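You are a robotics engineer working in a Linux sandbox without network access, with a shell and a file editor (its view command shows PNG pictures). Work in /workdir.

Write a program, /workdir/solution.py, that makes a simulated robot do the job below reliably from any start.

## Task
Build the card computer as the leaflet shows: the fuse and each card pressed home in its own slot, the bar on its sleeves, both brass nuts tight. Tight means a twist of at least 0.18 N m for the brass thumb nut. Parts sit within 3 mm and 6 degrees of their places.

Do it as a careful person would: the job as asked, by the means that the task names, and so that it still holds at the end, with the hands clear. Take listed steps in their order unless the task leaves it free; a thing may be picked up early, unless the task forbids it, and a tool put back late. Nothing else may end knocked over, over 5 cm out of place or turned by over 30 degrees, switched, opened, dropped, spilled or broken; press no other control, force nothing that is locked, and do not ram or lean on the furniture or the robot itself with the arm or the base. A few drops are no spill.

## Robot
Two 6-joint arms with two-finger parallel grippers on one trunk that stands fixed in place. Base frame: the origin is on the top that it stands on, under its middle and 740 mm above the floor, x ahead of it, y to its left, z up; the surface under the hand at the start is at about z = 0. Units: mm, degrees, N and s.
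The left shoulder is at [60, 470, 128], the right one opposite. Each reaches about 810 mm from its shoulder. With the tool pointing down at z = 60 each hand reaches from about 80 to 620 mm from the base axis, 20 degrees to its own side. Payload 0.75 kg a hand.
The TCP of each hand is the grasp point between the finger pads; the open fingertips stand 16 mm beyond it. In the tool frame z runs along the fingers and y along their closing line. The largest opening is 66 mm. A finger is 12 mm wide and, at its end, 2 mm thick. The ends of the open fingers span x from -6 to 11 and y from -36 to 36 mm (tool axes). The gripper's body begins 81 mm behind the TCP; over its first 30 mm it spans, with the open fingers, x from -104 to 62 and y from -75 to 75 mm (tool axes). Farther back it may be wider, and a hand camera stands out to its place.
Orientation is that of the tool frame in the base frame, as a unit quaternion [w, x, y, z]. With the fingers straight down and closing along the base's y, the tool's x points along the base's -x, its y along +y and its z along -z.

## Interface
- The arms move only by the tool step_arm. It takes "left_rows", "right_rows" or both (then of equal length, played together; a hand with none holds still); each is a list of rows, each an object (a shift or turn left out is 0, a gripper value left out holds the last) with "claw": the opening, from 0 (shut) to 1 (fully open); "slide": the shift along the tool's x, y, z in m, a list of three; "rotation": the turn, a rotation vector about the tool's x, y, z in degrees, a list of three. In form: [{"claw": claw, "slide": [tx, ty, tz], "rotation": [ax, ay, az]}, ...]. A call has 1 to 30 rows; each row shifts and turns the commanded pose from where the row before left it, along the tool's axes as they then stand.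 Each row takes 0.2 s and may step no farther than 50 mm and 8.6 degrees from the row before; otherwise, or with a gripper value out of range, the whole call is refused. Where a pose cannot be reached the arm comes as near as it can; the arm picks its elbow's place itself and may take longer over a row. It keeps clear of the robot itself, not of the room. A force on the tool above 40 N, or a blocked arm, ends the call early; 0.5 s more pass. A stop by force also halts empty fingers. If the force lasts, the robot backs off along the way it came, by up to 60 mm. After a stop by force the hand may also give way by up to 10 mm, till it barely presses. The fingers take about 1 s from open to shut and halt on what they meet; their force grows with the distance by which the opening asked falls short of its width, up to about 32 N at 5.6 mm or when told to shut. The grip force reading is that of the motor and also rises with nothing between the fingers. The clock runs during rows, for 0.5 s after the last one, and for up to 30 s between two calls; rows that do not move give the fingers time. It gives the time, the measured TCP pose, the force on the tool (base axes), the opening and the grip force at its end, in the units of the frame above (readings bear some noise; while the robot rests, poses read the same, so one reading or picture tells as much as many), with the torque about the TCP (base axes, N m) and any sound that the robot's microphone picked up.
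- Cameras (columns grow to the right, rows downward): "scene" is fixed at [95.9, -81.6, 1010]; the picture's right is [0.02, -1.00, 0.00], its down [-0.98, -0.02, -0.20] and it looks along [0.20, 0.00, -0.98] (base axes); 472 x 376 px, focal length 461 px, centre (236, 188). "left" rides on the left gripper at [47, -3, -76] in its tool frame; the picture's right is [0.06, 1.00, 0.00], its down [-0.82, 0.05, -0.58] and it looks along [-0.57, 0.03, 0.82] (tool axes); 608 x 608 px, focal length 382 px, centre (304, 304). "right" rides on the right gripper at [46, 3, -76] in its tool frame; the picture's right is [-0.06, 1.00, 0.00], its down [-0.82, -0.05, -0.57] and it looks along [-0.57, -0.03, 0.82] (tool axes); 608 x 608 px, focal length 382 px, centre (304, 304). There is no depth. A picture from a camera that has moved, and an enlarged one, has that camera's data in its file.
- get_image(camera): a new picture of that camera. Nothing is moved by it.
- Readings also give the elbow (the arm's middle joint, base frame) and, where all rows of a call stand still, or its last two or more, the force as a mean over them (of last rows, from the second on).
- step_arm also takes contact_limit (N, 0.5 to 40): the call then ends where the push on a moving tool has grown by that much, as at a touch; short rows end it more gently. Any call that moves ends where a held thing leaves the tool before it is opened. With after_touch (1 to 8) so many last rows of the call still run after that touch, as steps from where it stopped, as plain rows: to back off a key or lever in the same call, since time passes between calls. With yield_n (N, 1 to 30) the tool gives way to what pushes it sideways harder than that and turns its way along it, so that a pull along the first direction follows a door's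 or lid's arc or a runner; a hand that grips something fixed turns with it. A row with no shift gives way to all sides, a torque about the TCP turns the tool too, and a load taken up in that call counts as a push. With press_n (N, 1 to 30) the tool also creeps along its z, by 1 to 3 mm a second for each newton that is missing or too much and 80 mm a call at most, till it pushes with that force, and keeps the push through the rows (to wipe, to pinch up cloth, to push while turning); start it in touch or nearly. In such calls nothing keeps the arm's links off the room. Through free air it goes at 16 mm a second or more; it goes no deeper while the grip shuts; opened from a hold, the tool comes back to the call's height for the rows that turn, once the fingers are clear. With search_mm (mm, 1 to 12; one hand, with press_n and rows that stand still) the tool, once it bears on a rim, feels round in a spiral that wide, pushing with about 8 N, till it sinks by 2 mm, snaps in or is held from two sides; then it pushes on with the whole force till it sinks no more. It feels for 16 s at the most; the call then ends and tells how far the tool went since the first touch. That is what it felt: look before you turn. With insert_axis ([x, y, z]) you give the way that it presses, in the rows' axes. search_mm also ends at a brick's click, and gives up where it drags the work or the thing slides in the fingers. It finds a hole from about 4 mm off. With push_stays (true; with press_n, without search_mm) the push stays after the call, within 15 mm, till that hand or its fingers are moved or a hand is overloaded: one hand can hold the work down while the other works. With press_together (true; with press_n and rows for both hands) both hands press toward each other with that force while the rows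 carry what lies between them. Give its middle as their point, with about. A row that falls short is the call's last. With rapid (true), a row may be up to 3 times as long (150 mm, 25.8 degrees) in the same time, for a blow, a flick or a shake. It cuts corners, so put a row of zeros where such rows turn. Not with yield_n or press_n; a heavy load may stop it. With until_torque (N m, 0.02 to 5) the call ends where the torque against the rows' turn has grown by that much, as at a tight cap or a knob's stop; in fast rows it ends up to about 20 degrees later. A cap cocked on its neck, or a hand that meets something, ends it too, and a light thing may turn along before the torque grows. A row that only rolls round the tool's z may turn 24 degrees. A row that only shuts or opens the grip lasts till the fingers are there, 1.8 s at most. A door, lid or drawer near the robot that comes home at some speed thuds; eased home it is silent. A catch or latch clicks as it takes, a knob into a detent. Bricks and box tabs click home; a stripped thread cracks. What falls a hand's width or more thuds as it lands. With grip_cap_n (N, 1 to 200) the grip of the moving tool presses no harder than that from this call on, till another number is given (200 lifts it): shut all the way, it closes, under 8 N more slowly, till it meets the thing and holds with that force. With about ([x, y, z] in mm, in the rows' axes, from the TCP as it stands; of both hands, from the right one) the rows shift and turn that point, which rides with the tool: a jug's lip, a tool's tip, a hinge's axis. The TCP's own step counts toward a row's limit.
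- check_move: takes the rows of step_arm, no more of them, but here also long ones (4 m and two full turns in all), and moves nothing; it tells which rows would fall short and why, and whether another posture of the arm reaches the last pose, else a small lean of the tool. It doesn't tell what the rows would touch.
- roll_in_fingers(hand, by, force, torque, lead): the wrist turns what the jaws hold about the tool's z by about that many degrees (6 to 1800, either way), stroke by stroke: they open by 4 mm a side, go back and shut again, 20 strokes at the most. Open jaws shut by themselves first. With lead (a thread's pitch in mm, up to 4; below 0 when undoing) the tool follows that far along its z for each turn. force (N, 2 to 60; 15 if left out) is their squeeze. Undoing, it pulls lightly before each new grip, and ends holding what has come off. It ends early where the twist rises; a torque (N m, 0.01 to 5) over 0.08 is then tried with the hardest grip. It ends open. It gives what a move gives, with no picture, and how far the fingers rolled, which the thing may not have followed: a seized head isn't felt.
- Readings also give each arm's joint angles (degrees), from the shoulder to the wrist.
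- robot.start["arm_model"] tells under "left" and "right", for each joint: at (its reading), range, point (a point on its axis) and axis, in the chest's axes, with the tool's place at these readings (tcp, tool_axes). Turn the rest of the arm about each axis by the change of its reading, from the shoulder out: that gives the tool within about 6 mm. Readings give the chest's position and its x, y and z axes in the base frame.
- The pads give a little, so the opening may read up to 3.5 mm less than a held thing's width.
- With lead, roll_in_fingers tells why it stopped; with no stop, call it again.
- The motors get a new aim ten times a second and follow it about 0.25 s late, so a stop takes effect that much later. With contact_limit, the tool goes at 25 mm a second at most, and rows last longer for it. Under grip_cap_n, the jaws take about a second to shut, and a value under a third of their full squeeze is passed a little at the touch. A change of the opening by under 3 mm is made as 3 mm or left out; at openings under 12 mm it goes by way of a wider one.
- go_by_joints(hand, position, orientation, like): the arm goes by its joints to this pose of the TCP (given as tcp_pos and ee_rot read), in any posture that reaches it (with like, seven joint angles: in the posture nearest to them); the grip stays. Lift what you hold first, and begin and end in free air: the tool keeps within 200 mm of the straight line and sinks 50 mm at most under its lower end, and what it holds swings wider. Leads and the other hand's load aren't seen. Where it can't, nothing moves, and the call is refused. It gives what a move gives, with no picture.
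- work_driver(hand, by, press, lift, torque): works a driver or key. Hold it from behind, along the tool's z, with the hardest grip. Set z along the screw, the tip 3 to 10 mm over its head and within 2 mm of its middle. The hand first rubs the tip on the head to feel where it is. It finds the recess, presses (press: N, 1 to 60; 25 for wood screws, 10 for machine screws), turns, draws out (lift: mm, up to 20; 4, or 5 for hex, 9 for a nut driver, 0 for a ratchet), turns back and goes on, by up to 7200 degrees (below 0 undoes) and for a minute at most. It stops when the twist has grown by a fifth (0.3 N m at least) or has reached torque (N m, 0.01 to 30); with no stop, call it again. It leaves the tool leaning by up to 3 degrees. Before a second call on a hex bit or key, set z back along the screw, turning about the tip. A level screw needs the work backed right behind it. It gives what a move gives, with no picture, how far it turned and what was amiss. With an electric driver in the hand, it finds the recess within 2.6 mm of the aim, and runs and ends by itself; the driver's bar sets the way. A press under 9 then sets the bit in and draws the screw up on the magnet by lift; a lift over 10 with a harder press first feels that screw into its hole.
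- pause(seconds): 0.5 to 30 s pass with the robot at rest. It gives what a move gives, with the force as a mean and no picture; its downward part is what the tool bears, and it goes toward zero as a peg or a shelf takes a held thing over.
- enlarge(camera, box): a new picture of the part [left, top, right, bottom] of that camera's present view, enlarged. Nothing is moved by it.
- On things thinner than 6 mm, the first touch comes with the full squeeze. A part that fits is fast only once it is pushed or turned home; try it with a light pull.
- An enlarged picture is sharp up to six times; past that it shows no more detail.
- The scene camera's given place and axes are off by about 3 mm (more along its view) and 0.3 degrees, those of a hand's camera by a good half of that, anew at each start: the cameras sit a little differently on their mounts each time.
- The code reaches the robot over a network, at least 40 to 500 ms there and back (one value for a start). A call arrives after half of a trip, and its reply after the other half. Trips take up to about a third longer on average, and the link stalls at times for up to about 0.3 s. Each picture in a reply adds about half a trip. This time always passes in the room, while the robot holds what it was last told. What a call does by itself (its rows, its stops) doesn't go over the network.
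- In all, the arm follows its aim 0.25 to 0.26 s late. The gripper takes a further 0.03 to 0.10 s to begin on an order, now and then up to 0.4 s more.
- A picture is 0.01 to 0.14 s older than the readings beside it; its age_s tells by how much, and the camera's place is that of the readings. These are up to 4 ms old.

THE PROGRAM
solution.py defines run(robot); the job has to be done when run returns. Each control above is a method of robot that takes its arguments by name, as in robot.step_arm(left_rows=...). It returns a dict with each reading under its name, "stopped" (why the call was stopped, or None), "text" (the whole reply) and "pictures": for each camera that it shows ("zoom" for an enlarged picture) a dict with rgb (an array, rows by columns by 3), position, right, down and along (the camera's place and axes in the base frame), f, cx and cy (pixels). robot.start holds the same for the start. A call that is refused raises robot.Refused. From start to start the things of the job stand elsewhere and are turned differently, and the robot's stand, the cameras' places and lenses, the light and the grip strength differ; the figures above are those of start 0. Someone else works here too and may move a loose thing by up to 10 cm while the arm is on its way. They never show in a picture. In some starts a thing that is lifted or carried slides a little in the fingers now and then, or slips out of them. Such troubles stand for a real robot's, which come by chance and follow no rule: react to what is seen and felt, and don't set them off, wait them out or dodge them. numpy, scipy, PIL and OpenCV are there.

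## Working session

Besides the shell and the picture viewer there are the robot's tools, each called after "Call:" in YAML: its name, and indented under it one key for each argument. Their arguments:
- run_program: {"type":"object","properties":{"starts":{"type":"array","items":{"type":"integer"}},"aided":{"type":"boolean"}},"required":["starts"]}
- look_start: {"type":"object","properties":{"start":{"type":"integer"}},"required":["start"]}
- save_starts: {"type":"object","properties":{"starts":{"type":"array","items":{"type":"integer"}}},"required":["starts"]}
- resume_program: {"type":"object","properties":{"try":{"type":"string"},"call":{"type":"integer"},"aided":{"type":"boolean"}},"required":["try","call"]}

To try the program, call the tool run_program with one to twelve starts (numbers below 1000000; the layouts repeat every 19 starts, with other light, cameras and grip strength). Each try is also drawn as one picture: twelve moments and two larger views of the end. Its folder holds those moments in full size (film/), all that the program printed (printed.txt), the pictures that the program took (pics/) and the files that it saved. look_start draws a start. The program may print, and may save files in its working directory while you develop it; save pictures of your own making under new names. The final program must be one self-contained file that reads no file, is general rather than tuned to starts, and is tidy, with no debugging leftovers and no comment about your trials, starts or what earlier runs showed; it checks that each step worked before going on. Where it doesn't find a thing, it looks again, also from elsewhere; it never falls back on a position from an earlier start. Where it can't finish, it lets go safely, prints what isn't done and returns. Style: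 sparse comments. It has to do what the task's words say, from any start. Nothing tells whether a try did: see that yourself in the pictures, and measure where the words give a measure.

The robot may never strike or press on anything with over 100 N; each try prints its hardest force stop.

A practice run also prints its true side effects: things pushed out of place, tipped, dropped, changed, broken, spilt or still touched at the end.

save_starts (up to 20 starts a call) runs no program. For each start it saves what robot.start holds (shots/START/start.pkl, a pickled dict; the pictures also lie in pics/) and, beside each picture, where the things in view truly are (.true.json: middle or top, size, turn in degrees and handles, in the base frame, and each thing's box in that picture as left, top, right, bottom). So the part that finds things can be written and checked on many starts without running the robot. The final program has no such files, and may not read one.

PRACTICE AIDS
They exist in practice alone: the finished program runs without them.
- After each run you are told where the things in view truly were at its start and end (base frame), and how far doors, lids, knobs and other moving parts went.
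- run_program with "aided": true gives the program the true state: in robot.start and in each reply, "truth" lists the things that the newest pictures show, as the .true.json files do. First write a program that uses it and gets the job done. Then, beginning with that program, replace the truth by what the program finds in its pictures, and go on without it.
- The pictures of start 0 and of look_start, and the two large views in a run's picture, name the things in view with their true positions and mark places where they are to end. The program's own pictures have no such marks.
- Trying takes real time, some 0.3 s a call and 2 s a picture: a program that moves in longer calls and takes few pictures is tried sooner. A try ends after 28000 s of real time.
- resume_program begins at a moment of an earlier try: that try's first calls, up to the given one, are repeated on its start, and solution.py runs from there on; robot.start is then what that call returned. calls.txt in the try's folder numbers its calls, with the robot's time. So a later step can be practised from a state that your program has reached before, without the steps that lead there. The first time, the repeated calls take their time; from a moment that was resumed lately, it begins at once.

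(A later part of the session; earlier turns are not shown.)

```bash
cd /workdir; cat src/a_geom.py src/b_parts.py
```

```text
"""Builds the card computer: cards, fuse, sleeves, bar and nuts, in the leaflet's order.

All poses are 4x4 matrices in the frame of the computer's base plate (mm, degrees): x runs from the
processor slot to the serial slot and z = 0 is the bench. The hand cameras are located by fitting
edge models to their pictures, and the same fits keep correcting the arms' readings.
"""
import collections
import contextlib
import functools
import itertools

import cv2
import numpy as np
from numpy.linalg import inv, norm
from scipy.linalg import block_diag
from scipy.spatial import ConvexHull
from scipy.spatial.transform import Rotation

UP = np.array([0.0, 0.0, 1.0])


class Trouble(Exception):
    pass


# ---------------------------------------------------------------- poses

def frame(x=0.0, y=0.0, z=0.0, rx=0.0, ry=0.0, rz=0.0):
    T = np.eye(4)
    T[:3, :3] = cv2.Rodrigues(np.radians([rx, ry, rz]))[0]
    T[:3, 3] = x, y, z
    return T


def with_axes(point, axes):
    T = frame(*point)
    T[:3, :3] = Rotation.from_matrix(np.transpose(axes)).as_matrix()
    return T


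def turn_of(R):
    return Rotation.from_matrix(R[:3, :3]).as_rotvec(degrees=True)


def gap(A, B):
    """Shift and turn that take pose A to pose B."""
    return np.r_[B[:3, 3] - A[:3, 3], turn_of(B[:3, :3] @ A[:3, :3].T)]


def moved(T, change):
    out = frame(0, 0, 0, *np.r_[change, 0, 0, 0][3:6]) @ T
    out[:3, 3] = T[:3, 3] + change[:3]
    return out


def raised(T, dz):
    return moved(T, [0, 0, dz])


def line(start, end, step, turn=6.0):
    change = gap(start, end)
    count = int(max(1, np.ceil(norm(change[:3]) / step), np.ceil(norm(change[3:]) / turn)))
    return [moved(start, change * (i + 1) / count) for i in range(count)]


def apply(T, points):
    return np.asarray(points, float) @ T[:3, :3].T + T[:3, 3]


def near(A, B, points, within):
    """Whether the poses agree at the points, within so much sideways, in height and in angle."""
    miss = apply(B, points) - apply(A, points)
    return all(np.less([norm(miss[:, :2], axis=1).max(), abs(miss[:, 2]).max(), norm(gap(A, B)[3:])], within))


def heading(T):
    return np.degrees(np.arctan2(T[1, 0], T[0, 0]))


def lean(T):
    return np.degrees(np.arccos(np.clip(T[2, 2], -1, 1)))


def unit(v):
    return v / (norm(v, axis=-1, keepdims=True) + 1e-12)


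def angle_about(axis, a, b):
    return np.degrees(np.arctan2(np.linalg.det([axis, a, b]), a @ b - (a @ axis) * (b @ axis)))


def hand_pose(point, yaw, tilt=0.0):
    """Fingers down, camera facing yaw; a tilt swings the fingers forward about their closing line."""
    return frame(*point, rz=yaw) @ frame(ry=180) @ frame(ry=-tilt)


# ---------------------------------------------------------------- solid models

class Piece:
    """A convex solid of one colour. Edges of a plain piece are not looked for."""

    def __init__(self, points, colour, plain=False):
        self.points = np.array(points, float)
        self.colour = colour
        hull = ConvexHull(self.points)
        faces = hull.equations
        self.triangles = self.points[hull.simplices]
        self.planes = np.unique(faces.round(4) + 0.0, axis=0)
        self.edges = []
        for i, around in enumerate([] if plain else hull.neighbors):
            for k, j in enumerate(around):
                if j > i and faces[i, :3] @ faces[j, :3] < 0.9999:
                    ends = self.points[np.delete(hull.simplices[i], k)]
                    self.edges.append(np.vstack([ends, faces[i, :3], faces[j, :3]]))

    def surface(self, spacing):
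        points = []
        for corners in self.triangles:
            n = int(norm(corners - np.roll(corners, 1, 0), axis=1).max() / spacing * 1.3) + 1
            points.append(np.array([(i, j, n - i - j) for i in range(n + 1) for j in range(n + 1 - i)]) / n @ corners)
        points = np.vstack([self.points] + points)
        return np.vstack([self.points, points[np.unique((points / spacing).round(), axis=0, return_index=True)[1]]])

    def speckle(self, count):
        """Points strewn evenly over the surface, and the normals there."""
        a, b, c = self.triangles.transpose(1, 0, 2)
        normals, random = np.cross(b - a, c - a), np.random.default_rng(0)
        normals *= np.sign(((a - self.points.mean(0)) * normals).sum(1))[:, None]
        share = np.cumsum(norm(normals, axis=1))
        chosen = np.searchsorted(share, (np.arange(count) + 0.5) / count * share[-1])
        return (random.dirichlet([1, 1, 1], count)[:, None] @ self.triangles[chosen])[:, 0], unit(normals[chosen])


def box(xs, ys, zs, colour, plain=False):
    return Piece(list(itertools.product(xs, ys, zs)), colour, plain)


def bevelled(xs, ys, zs, bevel, colour):
    corners = box(xs, ys, zs, colour, True).points
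    inward = bevel * np.sign(corners.mean(0) - corners)
    return Piece(np.vstack([corners + inward * (1 - axis) for axis in np.eye(3)]), colour)


def cylinder(x, y, radius, zs, colour, plain=False, sides=24):
    a = np.linspace(0, 2 * np.pi, sides, endpoint=False)
    r = radius * 2 / (1 + np.cos(np.pi / sides))
    return Piece([(x + r * np.cos(t), y + r * np.sin(t), z) for t in a for z in zs], colour, plain)


class Shape:
    def __init__(self, pieces):
        self.pieces = pieces
        self.points = np.vstack([p.points for p in pieces])
        self.planes = np.vstack([p.planes for p in pieces]).astype(np.float32)
        counts = [len(p.planes) for p in pieces]
        self.first = np.cumsum([0] + counts[:-1])
        self.owner = np.repeat(np.arange(len(pieces)), counts)
        self.colours = np.array([p.colour for p in pieces], float)
        self.edges = np.array([e for p in pieces for e in p.edges]).reshape(-1, 4, 3)

    def cast(self, pose, origin, rays):
        """Distance to the solid along each ray, and the shaded colour there."""
        back = inv(pose)
        slope = (rays @ back[:3, :3].T).astype(np.float32) @ self.planes[:, :3].T
        slope[np.abs(slope) < 1e-7] = 1e-7
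        t = -(self.planes @ np.r_[apply(back, origin), 1]).astype(np.float32) / slope
        entering = np.where(slope < 0, t, -np.inf)
        enter = np.maximum.reduceat(entering, self.first, axis=1)
        leave = np.minimum.reduceat(np.where(slope > 0, t, np.inf), self.first, axis=1)
        enter[(enter > leave) | (enter < 0)] = np.inf
        piece = enter.argmin(1)
        face = np.where(self.owner == piece[:, None], entering, -np.inf).argmax(1)
        shade = 0.62 + 0.38 * (self.planes[face, :3] @ pose[2, :3])
        return enter.min(1), self.colours[piece] * shade[:, None]


# ---------------------------------------------------------------- the parts

BENCH, STEEL, GREEN, DARK, CREAM = (101, 120, 135), (180, 182, 184), (35, 100, 60), (42, 41, 41), (205, 203, 190)
BRASS, FUSE_GREEN = (205, 155, 35), (40, 150, 50)
BACKDROPS = np.array([BENCH, (100, 55, 68), (235, 232, 222)])
CARD_COLOURS = {"processor": (190, 50, 50), "memory": (45, 85, 160), "program": (180, 140, 30),
                "video": (205, 203, 190), "sound": (100, 60, 155), "serial": (220, 115, 40)}
SLOT_X = {name: 32.0 * (i - 2.5) for i, name in enumerate(CARD_COLOURS)}
ROD_X, ROD_TOP, BOARD_TOP, GUIDE_TOP = 112.0, 109.5, 9.5, 52.0
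SOCKET = np.array([-112.05, -42.1, 26.2])
TWIST = 0.32        # N m as read: the 0.18 asked for, the wrist's friction and a margin

# Hue, saturation and value ranges, after white balance on the bench.
TINTS = {"bench": ((188, 222), (0.13, 0.42), (45, 200)), "pink": ((325, 372), (0.18, 0.62), (45, 256)),
         "processor": ((350, 372), (0.55, 1), (70, 256)), "memory": ((208, 232), (0.46, 1), (60, 256)),
         "program": ((34, 62), (0.42, 1), (70, 256)), "video": ((0, 360), (0, 0.2), (135, 256)),
         "sound": ((252, 292), (0.3, 1), (55, 256)), "serial": ((13, 32), (0.52, 1), (80, 256)),
         "brass": ((30, 70), (0.16, 1), (70, 256)), "fuse": ((100, 140), (0.35, 1), (85, 256)),
         "steel": ((0, 360), (0, 0.15), (85, 256)), "black": ((0, 360), (0, 1), (0, 48)), "green": ((115, 172), (0.25, 1), (20, 190))}


def board_pieces():
    pieces = [box((-131.6, 131.6), (-71.6, 71.6), (0, 3), STEEL), box((-126, 126), (-60.1, 60.1), (7.9, BOARD_TOP), GREEN),
              box(SOCKET[0] + np.array([-5.9, 5.9]), SOCKET[1] + np.array([-16.8, 16.8]), (BOARD_TOP, SOCKET[2]), DARK)]
    for name, x in SLOT_X.items():
        pieces += [box((x - 4.85, x + 4.85), (-31.5, 42.2), (BOARD_TOP, 20.6), DARK),
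                   box((x - 13.3, x - 4.85), (-23.8, 33.9), (BOARD_TOP, 20), CARD_COLOURS[name])]
    slots = list(SLOT_X.values())
    for s in (-1, 1):
        pieces.append(box((-92, 92), (51.5 * s, 55.1 * s), (BOARD_TOP, GUIDE_TOP), CREAM))
        pieces += [box((x - 1.1, x + 1.1), (46.7 * s, 51.5 * s), (BOARD_TOP, GUIDE_TOP - 5), (70, 70, 65), True) for x in slots]
        for a, b in zip([-93.1] + slots, slots + [93.1]):
            top = [(a + (3.1 if a > -90 else 1.1), GUIDE_TOP), (b - (3.1 if b < 90 else 1.1), GUIDE_TOP)]
            outline = top + [(x, z) for x in (a + 1.1, b - 1.1) for z in (BOARD_TOP, GUIDE_TOP - 4)]
            pieces.append(Piece([(x, y * s, z) for x, z in outline for y in (46.5, 51.5)], CREAM))
        pieces.append(cylinder(ROD_X * s, 0, 3, (BOARD_TOP, ROD_TOP), (130, 135, 130), True, 8))
    return pieces


def both_fingers(points, width):
    return [np.array(points) * [1, s, 1] + [0, s * width / 2, 0] for s in (-1, 1)]


def finger_outline(width):
    """The fingers as their own camera sees them, with only their three sharp outlines as edges."""
    corners = [(-1.6, 0, 15.75), (7.55, 0, 15.75), (-21.75, 5.6, -40), (7.55, 4.65, 15.75), (15.05, 19.1, -20),
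               (15.05, 3.6, -20), (-21.75, 27, -40), (-1.6, 4.65, 15.75)]
    fingers = both_fingers(corners, width)
    shape = Shape([Piece(p, DARK, True) for p in fingers])
    shape.edges = np.array([[p[a], p[b], (0.6, 0, -0.8), (-0.6, 0, 0.8)] for p in fingers for a, b in ((0, 1), (0, 2), (3, 4))])
    return shape


def finger_blind(width):
    """A generous hull of both fingers."""
    blade = [(x, y, 17) for x in (-2.5, 9) for y in (-0.8, 5)] + [(17, 3, -20), (17, 22, -20), (-30, 6, -60), (-30, 36, -60)]
    knuckle = [(x, y, z) for x, z in ((17, -20), (25, -28), (29, -42), (20, -66), (-30, -66)) for y in (5, 40)]
    return Shape([Piece(p, DARK, True) for part in (blade, knuckle) for p in both_fingers(part, width)])


def hand_pieces(width):
    """Hulls of the fingers, their rail, the two cameras and the wrist."""
    blade = [(x, y, 15.75) for x in (-1.6, 7.6) for y in (0, 2.5)] + [(x, y, -20) for x in (-15, 16) for y in (3, 17)]
    knuckle = [(x, y, z) for xs, ys, z in (((-15, 16), (3, 17), -20), ((-28, 31), (4, 27), -48), ((-29, 30), (4, 28), -81))
               for x in xs for y in ys]
    rail = [(x * i, y * j, z) for x, y in ((22, 76), (35, 42)) for i in (-1, 1) for j in (-1, 1) for z in (-81, -108)]
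    return ([Piece(p, DARK, True) for part in (blade, knuckle) for p in both_fingers(part, width)]
            + [Piece(rail, DARK, True), box((20, 63), (-11, 11), (-101, -78), DARK, True),
               box((-119, -35), (-24, 24), (-145, -93), DARK, True), box((-42, 42), (-42, 42), (-240, -108), DARK, True)])


class Grip:
    """A way to hold a part: the point between the fingertips, the hand's direction, and the width there."""

    def __init__(self, point, yaw, tilt, width=0.0, room=0.0, cost=0.0, pad=(3, 0, 11), axes=np.eye(4)):
        self.pose = axes @ hand_pose(point, yaw, tilt) @ inv(frame(*pad))
        self.width, self.opening, self.cost = width, width + room, cost


def upright_grips(height, yaws, tilts, width, room):
    """Grips from above. The camera sees best when the fingers are swung back a little."""
    return [Grip((0, 0, height), yaw, tilt, width, room, abs(tilt + 10) / 25 + max(tilt, 0) / 12) for yaw in yaws for tilt in tilts]


def flat_grips(points, yaws, tilts, width, room, cost=0.0):
    """Grips on a part that lies on either face. A point is x, y and the fingertips' depth below the part's middle."""
    return [Grip((x, y, 6.6 * np.cos(np.radians(abs(tilt) - 45)) - depth), yaw, tilt, width, room, cost + abs(tilt) / 60,
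                 axes=frame(rz=face) @ frame(ry=90)) for face in (0, 180) for x, y, depth in points for yaw in yaws for tilt in tilts]


def pushes(point, yaws):
    """Ways to press on a point with the shut fingers."""
    return [Grip(point, yaw, tilt, cost=abs(tilt) / 8, pad=(3 + 4.6 * np.sign(tilt), 0, 15.75)) for yaw in yaws for tilt in range(-40, 41, 5)]


class Part:
    """Something to be fitted. Its frame is at its foot, and its first pieces are those that its tints show.

    entry is the height over its place at which it first meets it, and catch the one from which it may be let go.
    """

    twins = [frame()]           # turns that leave it the same
    lookalikes = []             # turns that are easily mistaken for it
    spread = [6, 6, 1.2, 0.3, 1, 6]
    play = [0.3, 0.3, 4, 0.2, 0.2, 0.1]     # how its pose may vary, once it is in its place
    tips = [(0, 0, 0)]          # what has to meet its place
    pull = 15.0                 # lift that frees it from its holder
    feel, firm = 8.0, 8.0       # the push with which it seeks its place, and the one once it is well in
    sway = 0.0                  # how much it matters that the other camera sees it swing in the fingers
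    least = 0.7                 # share of its edges that a picture has to show
    span = 170.0
    awkward = np.inf            # cost of a grip from which it pays to set the part down elsewhere first
    home = 2.2                  # height over its place that counts as there
    spares = []                 # ways in which it may be set down on the bare bench
    rough_grips = []            # good enough only to take it there
    presses, moves = [], 0

    def __init__(self, name, tints, pieces, goal):
        self.name, self.tints, self.shape, self.goal = name, tints, Shape(pieces), goal
        self.extent = 0.15 + np.ptp(pieces[0].points, axis=0) / 150
        self.centre, self.tip = pieces[0].points.mean(0), np.mean(self.tips, axis=0)
        self.focus = (self.centre + self.tip) / 2
        self.surface = np.vstack([piece.surface(6) for piece in pieces])
        self.pose = self.held = self.plan = None
        self.done, self.failed = False, []

    def place(self):
        return apply(self.pose, self.centre)

    def height(self):
        return self.pose[2, 3] - self.goal[2, 3]

    def entered(self):
        """Whether it is in line with its place and partly or wholly in."""
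        return any(near(self.pose, self.goal @ twin, self.tips, (3.5, self.entry, 12)) for twin in self.twins)

    def in_hand(self):
        return self.held is not None and self.plan.arm.width() > self.plan.grip.width - 5


class Card(Part):
    pull, entry, catch, feel, firm, least, span = 45.0, 30.5, 9.0, 10.0, 22.0, 0.5, 240.0
    tips, play = [(0, -50, 8), (0, 50, 8)], [0.7, 1, 4, 1.5, 1, 0.5]
    restings = [frame(z=6, rz=a) @ frame(ry=-2) for a in range(-90, 90, 10)]
    grips = upright_grips(66, (-90, 90), range(-40, 46, 5), 12, 11)
    presses = pushes((0, 3, 76), (-90, 90))

    def __init__(self, name):
        pieces = [bevelled((-6, 6), (-25, 25), (58, 76), 1.3, CARD_COLOURS[name]), box((-0.8, 0.8), (-50, 50), (8, 61.8), GREEN),
                  box((-0.8, 0.8), (-25, 34), (0, 8), (150, 115, 40))]
        super().__init__(f"{name} card", [name, "green"], pieces, frame(SLOT_X[name], 0, 13.8))


class Fuse(Part):
    entry, catch, feel, firm, awkward = 12.2, 9.5, 10.0, 22.0, 10.0
    tips, play = [(0, -8.5, -12), (0, 8.5, -12)], [0.7, 0.7, 4, 1.5, 1.5, 0.7]
    twins = [frame(), frame(rz=180)]
    spares = restings = [frame(z=4.4, rz=a) @ frame(ry=90) for a in range(0, 360, 15)]
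    spread, lookalikes = [1.8, 5, 5, 9, 9, 9], [frame(z=20.8, rx=180)]
    grips = (flat_grips([(-11, 0, 3.2)], (0, 180), range(-55, 56, 5), 29, 12)
             + flat_grips([(-4.3, y, 3.2) for y in (-8.5, 8.5)], (-90, 90), range(-30, 41, 10), 33, 12, 1.0))
    rough_grips = (flat_grips([(x, 0, 3.2) for x in (-6, -16)], (0, 180), range(-30, 31, 10), 29, 12, 2.0)
                   + flat_grips([(x, 0, 3.2) for x in (-6, -16)], (-15, 15, 165, 195), range(-30, 31, 10), 30, 11, 5.0))
    presses = pushes((0, 0, 20.8), range(0, 360, 90))

    def __init__(self):
        pieces = [box((-4.1, 4.1), (-14.5, 14.5), (0, 20.8), FUSE_GREEN)]
        pieces += [box((-0.4, 0.4), (4.5 * s, 12.4 * s), (-12.1, 0), STEEL) for s in (-1, 1)]
        super().__init__("fuse", ["fuse"], pieces, frame(*SOCKET))


class Sleeve(Part):
    pull, entry, catch, feel, firm, sway, awkward = 32.0, 100.0, 45.0, 6.0, 14.0, 4.0, 26.0
    twins = [frame(rz=a) for a in range(0, 360, 15)]
    restings, spares = [frame(z=6)], [frame()]
    spread = [6, 6, 1.2, 0.5, 0.5, 0.01]
    grips = upright_grips(66, range(0, 360, 15), range(-50, 61, 10), 14, 18)

    def __init__(self, x):
        pieces = [cylinder(0, 0, 6.85, (0, 81), (25, 25, 25)), cylinder(0, 0, 6.8, (80.9, 81.03), (80, 80, 80), True),
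                  cylinder(0, 0, 3.65, (-0.06, 81.06), (10, 10, 10), sides=10)]
        super().__init__("sleeve", ["black"], pieces, frame(x, 0, BOARD_TOP))


class Bar(Part):
    entry, catch, feel, span = 19.0, 3.0, 6.0, 220.0
    tips = [(-ROD_X, 0, 0), (ROD_X, 0, 0)]
    twins = [frame(), frame(rz=180)]
    restings = [frame(z=14, rz=a) for a in range(-90, 90, 2)]
    spread = [12, 6, 1.5, 0.5, 0.3, 4]
    grips = upright_grips(4.5, (0, 180), range(-20, 31, 10), 20, 16)

    def __init__(self):
        pieces = [box((-124, 124), (-10, 10), (0, 8), STEEL)] + [cylinder(x, 0, 3.3, (7.9, 8.02), DARK, sides=10) for x in (-ROD_X, ROD_X)]
        super().__init__("bar", ["steel"], pieces, frame(0, 0, BOARD_TOP + 81))


class Nut(Part):
    entry, catch, feel, firm, awkward = 11.0, 10.0, 5.0, 6.0, 16.0
    twins = [frame(rz=a) for a in range(0, 360, 15)]
    restings = spares = [frame()]
    spread = [6, 6, 1.2, 0.5, 0.5, 0.01]
    grips = [Grip((0, 0, 9), yaw, 0, 24.6, 16, pad=(0, 0, 10)) for yaw in range(0, 360, 15)]

    def __init__(self, x):
        pieces = [cylinder(0, 0, 11.9, (5, 13), BRASS), cylinder(0, 0, 6.5, (0, 5), BRASS, True, 12),
                  cylinder(0, 0, 3.1, (12.9, 13.03), DARK, sides=10)]
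        super().__init__("nut", ["brass"], pieces, frame(x, 0, BOARD_TOP + 89))
```

```bash
cd /workdir; cat src/c_vision.py
```

```text
# ---------------------------------------------------------------- fitting models to pictures

class View:
    """A picture, the camera's pose, and the solids that hide part of it."""

    def __init__(self, picture, pose, blinds=(), gains=1.0):
        self.rgb = np.clip(picture["rgb"] * gains, 0, 255).astype(np.uint8)
        self.tones = cv2.GaussianBlur(16 * np.sqrt(self.rgb.astype(np.float32)), (0, 0), 0.9)
        self.f = picture["f"]
        self.centre = np.array([picture["cx"], picture["cy"]]) - 0.5
        self.size = np.array(self.rgb.shape[1::-1])
        self.pose = pose
        self.blinds = list(blinds)

    def project(self, points):
        local = apply(inv(self.pose), points)
        depth = np.maximum(local[..., 2], 1e-3)
        return local[..., :2] / depth[..., None] * self.f + self.centre, depth

    def rays(self, pixels):
        flat = (pixels - self.centre) / self.f
        return unit(np.c_[flat, np.ones(len(flat))]) @ self.pose[:3, :3].T

    def shows(self, points, margin=4):
        pixels, depth = self.project(points)
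        inside = (depth > 15) & (pixels > margin).all(1) & (pixels < self.size - margin).all(1)
        for shape, place in self.blinds:
            sight = apply(inv(self.pose), points[inside])
            hit = shape.cast(place, np.zeros(3), unit(sight))[0]
            inside[inside] = hit > norm(sight, axis=1)
        return inside

    def render(self, scene, pixels):
        rays = self.rays(pixels)
        distance = np.full(len(rays), np.inf)
        colour = np.tile(np.array(BENCH, float), (len(rays), 1))
        for shape, pose in scene:
            d, c = shape.cast(pose, self.pose[:3, 3], rays)
            nearer = d < distance
            distance[nearer], colour[nearer] = d[nearer], c[nearer]
        return distance, colour

    def sample(self, image, pixels):
        pixels = pixels.astype(np.float32)
        return cv2.remap(image, pixels[..., 0], pixels[..., 1], cv2.INTER_LINEAR, borderMode=cv2.BORDER_REPLICATE)

    def mask(self, tint):
        return tinted(self.rgb, *TINTS[tint])

    def blobs(self, tint):
        """Convex outlines of the patches of a tint."""
        mask, found = self.mask(tint), []
        for closing, opening in ((3, 1), (3, 5), (11, 3)):
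            patches = cv2.morphologyEx(mask, cv2.MORPH_CLOSE, np.ones((closing, closing)))
            patches = cv2.morphologyEx(patches, cv2.MORPH_OPEN, np.ones((opening, opening)))
            contours = cv2.findContours(patches, cv2.RETR_LIST, cv2.CHAIN_APPROX_SIMPLE)[0]
            hulls = [outline(c[:, 0]) for c in contours if cv2.contourArea(c, True) < -25]
            found += [h for h in hulls if all(overlap(h, other) < 0.8 for other in found)]
        return found

    def at_height(self, pixel, z):
        ray = self.rays(np.array([pixel]))[0]
        return self.pose[:3, 3] + ray * (z - self.pose[2, 3]) / min(ray[2], -0.05)


def tinted(rgb, hues, saturations, values, blur=0.7):
    hue, saturation, value = cv2.split(cv2.cvtColor(cv2.GaussianBlur(rgb, (0, 0), blur).astype(np.float32), cv2.COLOR_RGB2HSV))
    return (((hue - hues[0]) % 360 <= hues[1] - hues[0]) & (saturation >= saturations[0]) & (saturation <= saturations[1])
            & (value >= values[0]) & (value <= values[1])).astype(np.uint8)


def white_balance(pictures):
    """Channel gains that give the bench its usual colour."""
    bench = np.vstack([p["rgb"][tinted(p["rgb"], (180, 235), (0.1, 0.5), (60, 220)) > 0] for p in pictures])
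    return BENCH / np.median(bench, axis=0) if len(bench) > 5000 else np.ones(3)


def outline(pixels):
    return cv2.convexHull(np.float32(pixels))[:, 0]


def middle(hull):
    m = cv2.moments(hull)
    return np.array([m["m10"], m["m01"]]) / m["m00"] if m["m00"] > 1 else hull.mean(0)


def overlap(a, b):
    both = max(cv2.intersectConvexConvex(a, b)[0], 0)
    return both / max(cv2.contourArea(a) + cv2.contourArea(b) - both, both, 1)


def expected_edges(view, shape, pose, scene):
    """Points on the model's visible edges, with the colour steps that each may show."""
    eye = view.pose[:3, 3]
    a, b = apply(pose, shape.edges[:, 0]), apply(pose, shape.edges[:, 1])
    normals = shape.edges[:, 2:] @ pose[:3, :3].T
    facing = (normals * (eye - a)[:, None]).sum(2) > 0
    crease = (normals[:, 0] * normals[:, 1]).sum(1) < 0.6
    usable = np.where(crease, facing.any(1), facing[:, 0] != facing[:, 1])
    span = norm(np.cross(b - a, unit(eye - a)), axis=1) * view.f / norm(eye - (a + b) / 2, axis=1)
    count = np.where(usable, np.minimum(np.round(span / 6 + 0.25), 40), 0).astype(int)
    edge = np.repeat(np.arange(len(a)), count)
    rank = np.arange(len(edge)) - np.repeat(np.cumsum(count) - count, count)
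    along = 0.05 + 0.9 * (rank + 0.5) / count[edge]
    points = a[edge] + (b - a)[edge] * along[:, None]
    keep = view.shows(points)
    edge, along, points = edge[keep], along[keep], points[keep]
    pixels = view.project(points)[0]
    tangent = unit(view.project(points + 0.1 * unit(b - a)[edge])[0] - pixels)
    across = tangent[:, ::-1] * [-1, 1]
    distance, colour = view.render([(shape, pose)] + scene, np.vstack([pixels + 1.2 * across, pixels - 1.2 * across]))
    tones = 16 * np.sqrt(np.where(np.isinf(distance)[:, None, None], BACKDROPS, colour[:, None])).reshape(2, -1, len(BACKDROPS), 3)
    own = norm(points - eye, axis=1)
    step = tones[0] - tones[1]
    step[points[:, 2] < 85, 2] = 0      # only raised things are seen against the leaflet
    keep = (distance.reshape(2, -1).min(0) > own - 2.5 - 0.015 * own) & (norm(step[:, 0], axis=1) > 24)
    return edge[keep], along[keep], points[keep], across[keep], unit(step[keep])


def edge_candidates(view, points, across, step, reach):
    """Offsets (px) and strengths of the best matching steps across each expected edge."""
    pixels, depth = view.project(points)
    limit = np.maximum(reach * view.f / depth, 2.5)
    half = min(int(limit.max()) + 3, 120)
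    offsets = np.arange(-half, half + 1.0)
    line = pixels[:, None] + across[:, None] * offsets[:, None]
    side = across[:, None, ::-1] * [1.5, -1.5]
    profile = sum(view.sample(view.tones, line + k * side) for k in (-1, 0, 1)) / 3
    change = (profile[:, 2:] - profile[:, :-2]) / 2
    response = (change @ step.transpose(0, 2, 1)).max(2)
    left, mid, right = response[:, :-2], response[:, 1:-1], response[:, 2:]
    likeness = mid / (norm(change[:, 1:-1], axis=2) + 1e-6)
    peak = (mid >= left) & (mid > right) & (mid > 2.5) & (np.abs(offsets[2:-2]) < limit[:, None])
    strength = np.where(peak, likeness ** 2 * mid / (np.abs(mid) + 10), 0)
    exact = offsets[2:-2] + np.where(peak, 0.5 * (left - right) / np.minimum(left - 2 * mid + right, -1e-6), 0)
    best = np.argsort(-strength, axis=1)[:, :5]
    return np.take_along_axis(exact, best, 1), np.take_along_axis(strength, best, 1)


VIEW_PLAY = [0.3, 0.3, 6.0]     # variance of a view's place, across and along its axis
SCATTERED = np.random.default_rng(0).normal(size=(500, 12)) * np.linspace(0.3, 1.4, 500)[:, None]


class Fit:
    def __init__(self, pose, score=0.0, count=0, information=None):
        self.pose, self.score, self.count, self.information = pose, score, count, information


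def fit_model(shape, guess, views, scene, spread, pivot=None, reach=6.0):
    """Moves the model from the guess until its edges lie on those in the pictures.

    spread is the guess's standard deviation along and about the axes of the pivot, or its covariance.
    Two views may each be shifted a little to agree. The score is the share of the expected edges that were found.
    """
    pivot = guess if pivot is None else pivot
    spread = spread if np.ndim(spread) == 2 else np.diag(np.square(np.array(spread, float)))
    prior = inv(block_diag(spread, np.diag(VIEW_PLAY * len(views) if len(views) > 1 else [1e-6] * 3)))
    x = np.zeros(len(prior))

    def posed(state, k=None):
        pose = pivot @ frame(*state[:6]) @ inv(pivot) @ guess
        return pose if k is None else moved(pose, views[k].pose[:3, :3] @ state[6 + 3 * k:9 + 3 * k])

    stages = [reach] + [r for r in (7.0, 3.0, 1.5) if r < 0.8 * reach] + [1.2]
    for stage, radius in enumerate(stages):
        rows = []
        for k, view in enumerate(views):
            pose = posed(x, k)
            edge, _, points, across, step = expected_edges(view, shape, pose, scene)
            if len(edge) < 3:
                continue
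            pixels, depth = view.project(points)
            shifted = [view.project(apply(posed(x + d, k) @ inv(pose), points))[0] for d in 0.01 * np.eye(len(x))]
            slope = np.stack([((s - pixels) * across).sum(1) / 0.01 for s in shifted], 1)
            found, strength = edge_candidates(view, points, across, step, radius)
            scale = depth / view.f
            weight = 1 / ((0.6 * scale) ** 2 + (0.12 ** 2 + (0.35 * scale) ** 2) * np.bincount(edge)[edge])
            rows.append((slope * scale[:, None], found * scale[:, None], strength, scale, weight))
        if sum(len(r[0]) for r in rows) < 12:
            return Fit(guess)
        J, found, strength, scale, weight = (np.concatenate(c) for c in zip(*rows))

        def support(dx, blur):
            miss = found - (J @ dx)[:, None]
            return strength * np.exp(-0.5 * (miss / np.maximum(blur, 0.8 * scale)[:, None]) ** 2)

        def merit(dx, blur):
            return support(dx, blur).max(1) @ np.sqrt(weight) * np.exp(-0.01 * (x + dx) @ prior @ (x + dx))

        def refined(dx):
            for blur in np.geomspace(radius / 4, radius / 9, 6):
                share = support(dx, blur)
                share /= share.sum(1, keepdims=True) + 0.08
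                information = J.T @ (J * (share.sum(1) * weight)[:, None])
                dx = np.linalg.solve(information + prior, J.T @ ((share * found).sum(1) * weight) - prior @ x)
            return dx, information

        starts = [np.zeros(len(x))]
        if stage == 0:
            starts += sorted(SCATTERED[:, :len(x)] @ np.linalg.cholesky(inv(prior)).T, key=lambda d: -merit(d, radius / 7))[:12]
        dx, information = max(map(refined, starts), key=lambda r: merit(r[0], radius / 12))
        x = x + dx
    close = np.abs(found - (J @ dx)[:, None]) < np.maximum(0.45, 1.3 * scale)[:, None]
    return Fit(posed(x), (close & (strength > 0.15)).any(1).mean(), len(J), information[:6, :6])


def board_guesses(view):
    """Poses of the board, the likeliest first, from pairs of its coloured slot labels."""
    labels = [(np.array([x - 9, 5, 20]), [view.at_height(middle(b), 20) for b in view.blobs(name)])
              for name, x in SLOT_X.items() if name != "video"]
    guesses = []
    for (a, seen_a), (b, seen_b) in itertools.combinations([l for l in labels if l[1]], 2):
        for p, q in itertools.product(seen_a, seen_b):
            scale = norm(q - p) / norm(b - a)
            if norm(b - a) > 60 and 0.8 < scale < 1.25:
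                T = frame(*(p + q) / 2, rz=np.degrees(np.arctan2(*(q - p)[1::-1])))
                misses = [norm(seen - apply(T, scale * (c - (a + b) / 2)), axis=1).min() for c, seen in labels if seen]
                guesses.append((np.exp(-np.square(misses) / 100).sum(), T @ frame(*-(a + b) / 2)))
    best = [T for votes, T in sorted(guesses, key=lambda g: -g[0])[:2] if votes > 2.6]
    return [T @ frame(y=y) for T in best for y in (0, -18, 18)]


def part_guesses(part, view, scene):
    """Resting poses in which the part would cover a patch of its tint that the scene doesn't account for."""
    guesses, body = [], part.shape.pieces[0].points
    for blob in view.blobs(part.tints[0]):
        centre, area, trials = middle(blob), cv2.contourArea(blob), []
        distance, colour = view.render(scene, centre[None])
        if tinted(colour[None], *TINTS[part.tints[0]]).any():
            continue
        behind = view.pose[2, 3] + distance[0] * view.rays(centre[None])[0, 2]
        for resting in part.restings:
            own = apply(resting, body.mean(0))
            floor = behind if own[2] < 10 and 0 < behind < BOARD_TOP + 1 else 0
            pose = moved(resting, view.at_height(centre, own[2] + floor) - own)
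            hull = outline(view.project(apply(pose, body))[0])
            if resting is part.restings[0] and not 0.15 < area / max(cv2.contourArea(hull), 1) < 4:
                break
            trials.append((overlap(hull, blob), pose))
        trials.sort(key=lambda t: -t[0])
        kept = []
        for match, pose in trials:
            if match > max(0.4, 0.75 * trials[0][0]) and all(norm(gap(pose, T)[3:]) > 50 for _, T in kept):
                kept.append((match, pose))
        guesses += kept
    return guesses


class Evidence:
    """How far each pixel of a view speaks for each of a part's tints, given what the known scene explains or hides."""

    STRIDE = 4

    def __init__(self, view, scene, tints):
        columns, rows = np.meshgrid(*[np.arange(self.STRIDE / 2, size, self.STRIDE) for size in view.size])
        pixels = np.c_[columns.ravel(), rows.ravel()]
        rays = view.rays(pixels)
        distance, colour = view.render(scene, pixels)
        distance = np.minimum(distance, view.pose[2, 3] / np.maximum(-rays[:, 2], 1e-3)) * view.shows(view.pose[:3, 3] + 400 * rays, 0)
        self.view, self.free, self.gains = view, distance.reshape(rows.shape), []
        for tint in tints:
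            hues, saturations, values = TINTS[tint]
            lenient = hues, (0.8 * saturations[0], saturations[1]), (0.6 * values[0], values[1])
            shown, usual = [tinted(image, *lenient, blur) | (tint == "green") * tinted(image, *TINTS["black"], blur)
                            for image, blur in ((view.rgb, 0.7), (colour.reshape(*rows.shape, 3), 0.1))]
            usual = cv2.resize(cv2.dilate(usual, np.ones((2, 2))), tuple(view.size), interpolation=cv2.INTER_NEAREST)
            shown = cv2.morphologyEx(shown, cv2.MORPH_CLOSE, np.ones((5, 5)))
            self.gains.append(cv2.GaussianBlur(np.where(shown, np.where(usual, 0.15, 1.0), -0.6), (0, 0), 1.0))

    def votes(self, points, piece=0, normals=None):
        """The votes of points on a piece, each by the area that it shows."""
        pixels, depth = self.view.project(points)
        sight = self.view.pose[:3, 3] - points
        u, v = np.moveaxis(np.clip(pixels + 0.5, 0, self.view.size - 1).astype(int), -1, 0)
        seen = (np.abs(pixels - self.view.size / 2) < self.view.size / 2).all(-1)
        seen &= norm(sight, axis=-1) < self.free[v // self.STRIDE, u // self.STRIDE] + 3
        return self.gains[piece][v, u] * seen * (1 if normals is None else np.maximum((normals * unit(sight)).sum(-1), 0))


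def fallen_guesses(part, evidence, places, odds, sunk):
    """Poses in any attitude that agree best with the tints in all views, from places for the part's middle and their prior odds."""
    random = np.random.default_rng(0)
    speckles = [piece.speckle(60) for piece in part.shape.pieces[:len(part.tints)]]

    def ranked(turns, middles):
        score = 0.0
        for k, (points, normals) in enumerate(speckles):
            points, normals = (points - part.centre) @ turns.transpose(0, 2, 1) + middles[:, None], normals @ turns.transpose(0, 2, 1)
            score += (sum(e.votes(points, k, normals) for e in evidence) - np.clip(sunk(points) - 1, 0, 4)).mean(1)
        order = np.argsort(-score)
        return turns[order], middles[order], score[order]

    votes, guesses = odds + sum(e.votes(places) for e in evidence), []
    for _ in range(6):
        seed = places[votes.argmax()]
        votes[norm(places - seed, axis=1) < 16] = -np.inf
        turns, middles, score = ranked(Rotation.random(1000, random).as_matrix(), np.tile(seed, (1000, 1)))
        for size in np.geomspace(16, 1.5, 14):
            jolt = random.normal(0, size, (400, 6)) * (random.random((400, 6)) < 0.5)
            jolt[:20], jolt[320:] = 0, np.eye(6)[random.integers(3, 6, 80)] * random.uniform(-180, 180, (80, 1))
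            turns, middles = np.tile(turns[:20], (20, 1, 1)), np.tile(middles[:20], (20, 1))
            middles = middles + (turns @ (jolt[:, :3] * part.extent)[..., None])[..., 0]
            turns, middles, score = ranked(turns @ Rotation.from_rotvec(jolt[:, 3:], degrees=True).as_matrix(), middles)
        guesses.append((score[0], with_axes(middles[0], turns[0].T) @ frame(*-part.centre)))
    return sorted(guesses, key=lambda guess: -guess[0])
```

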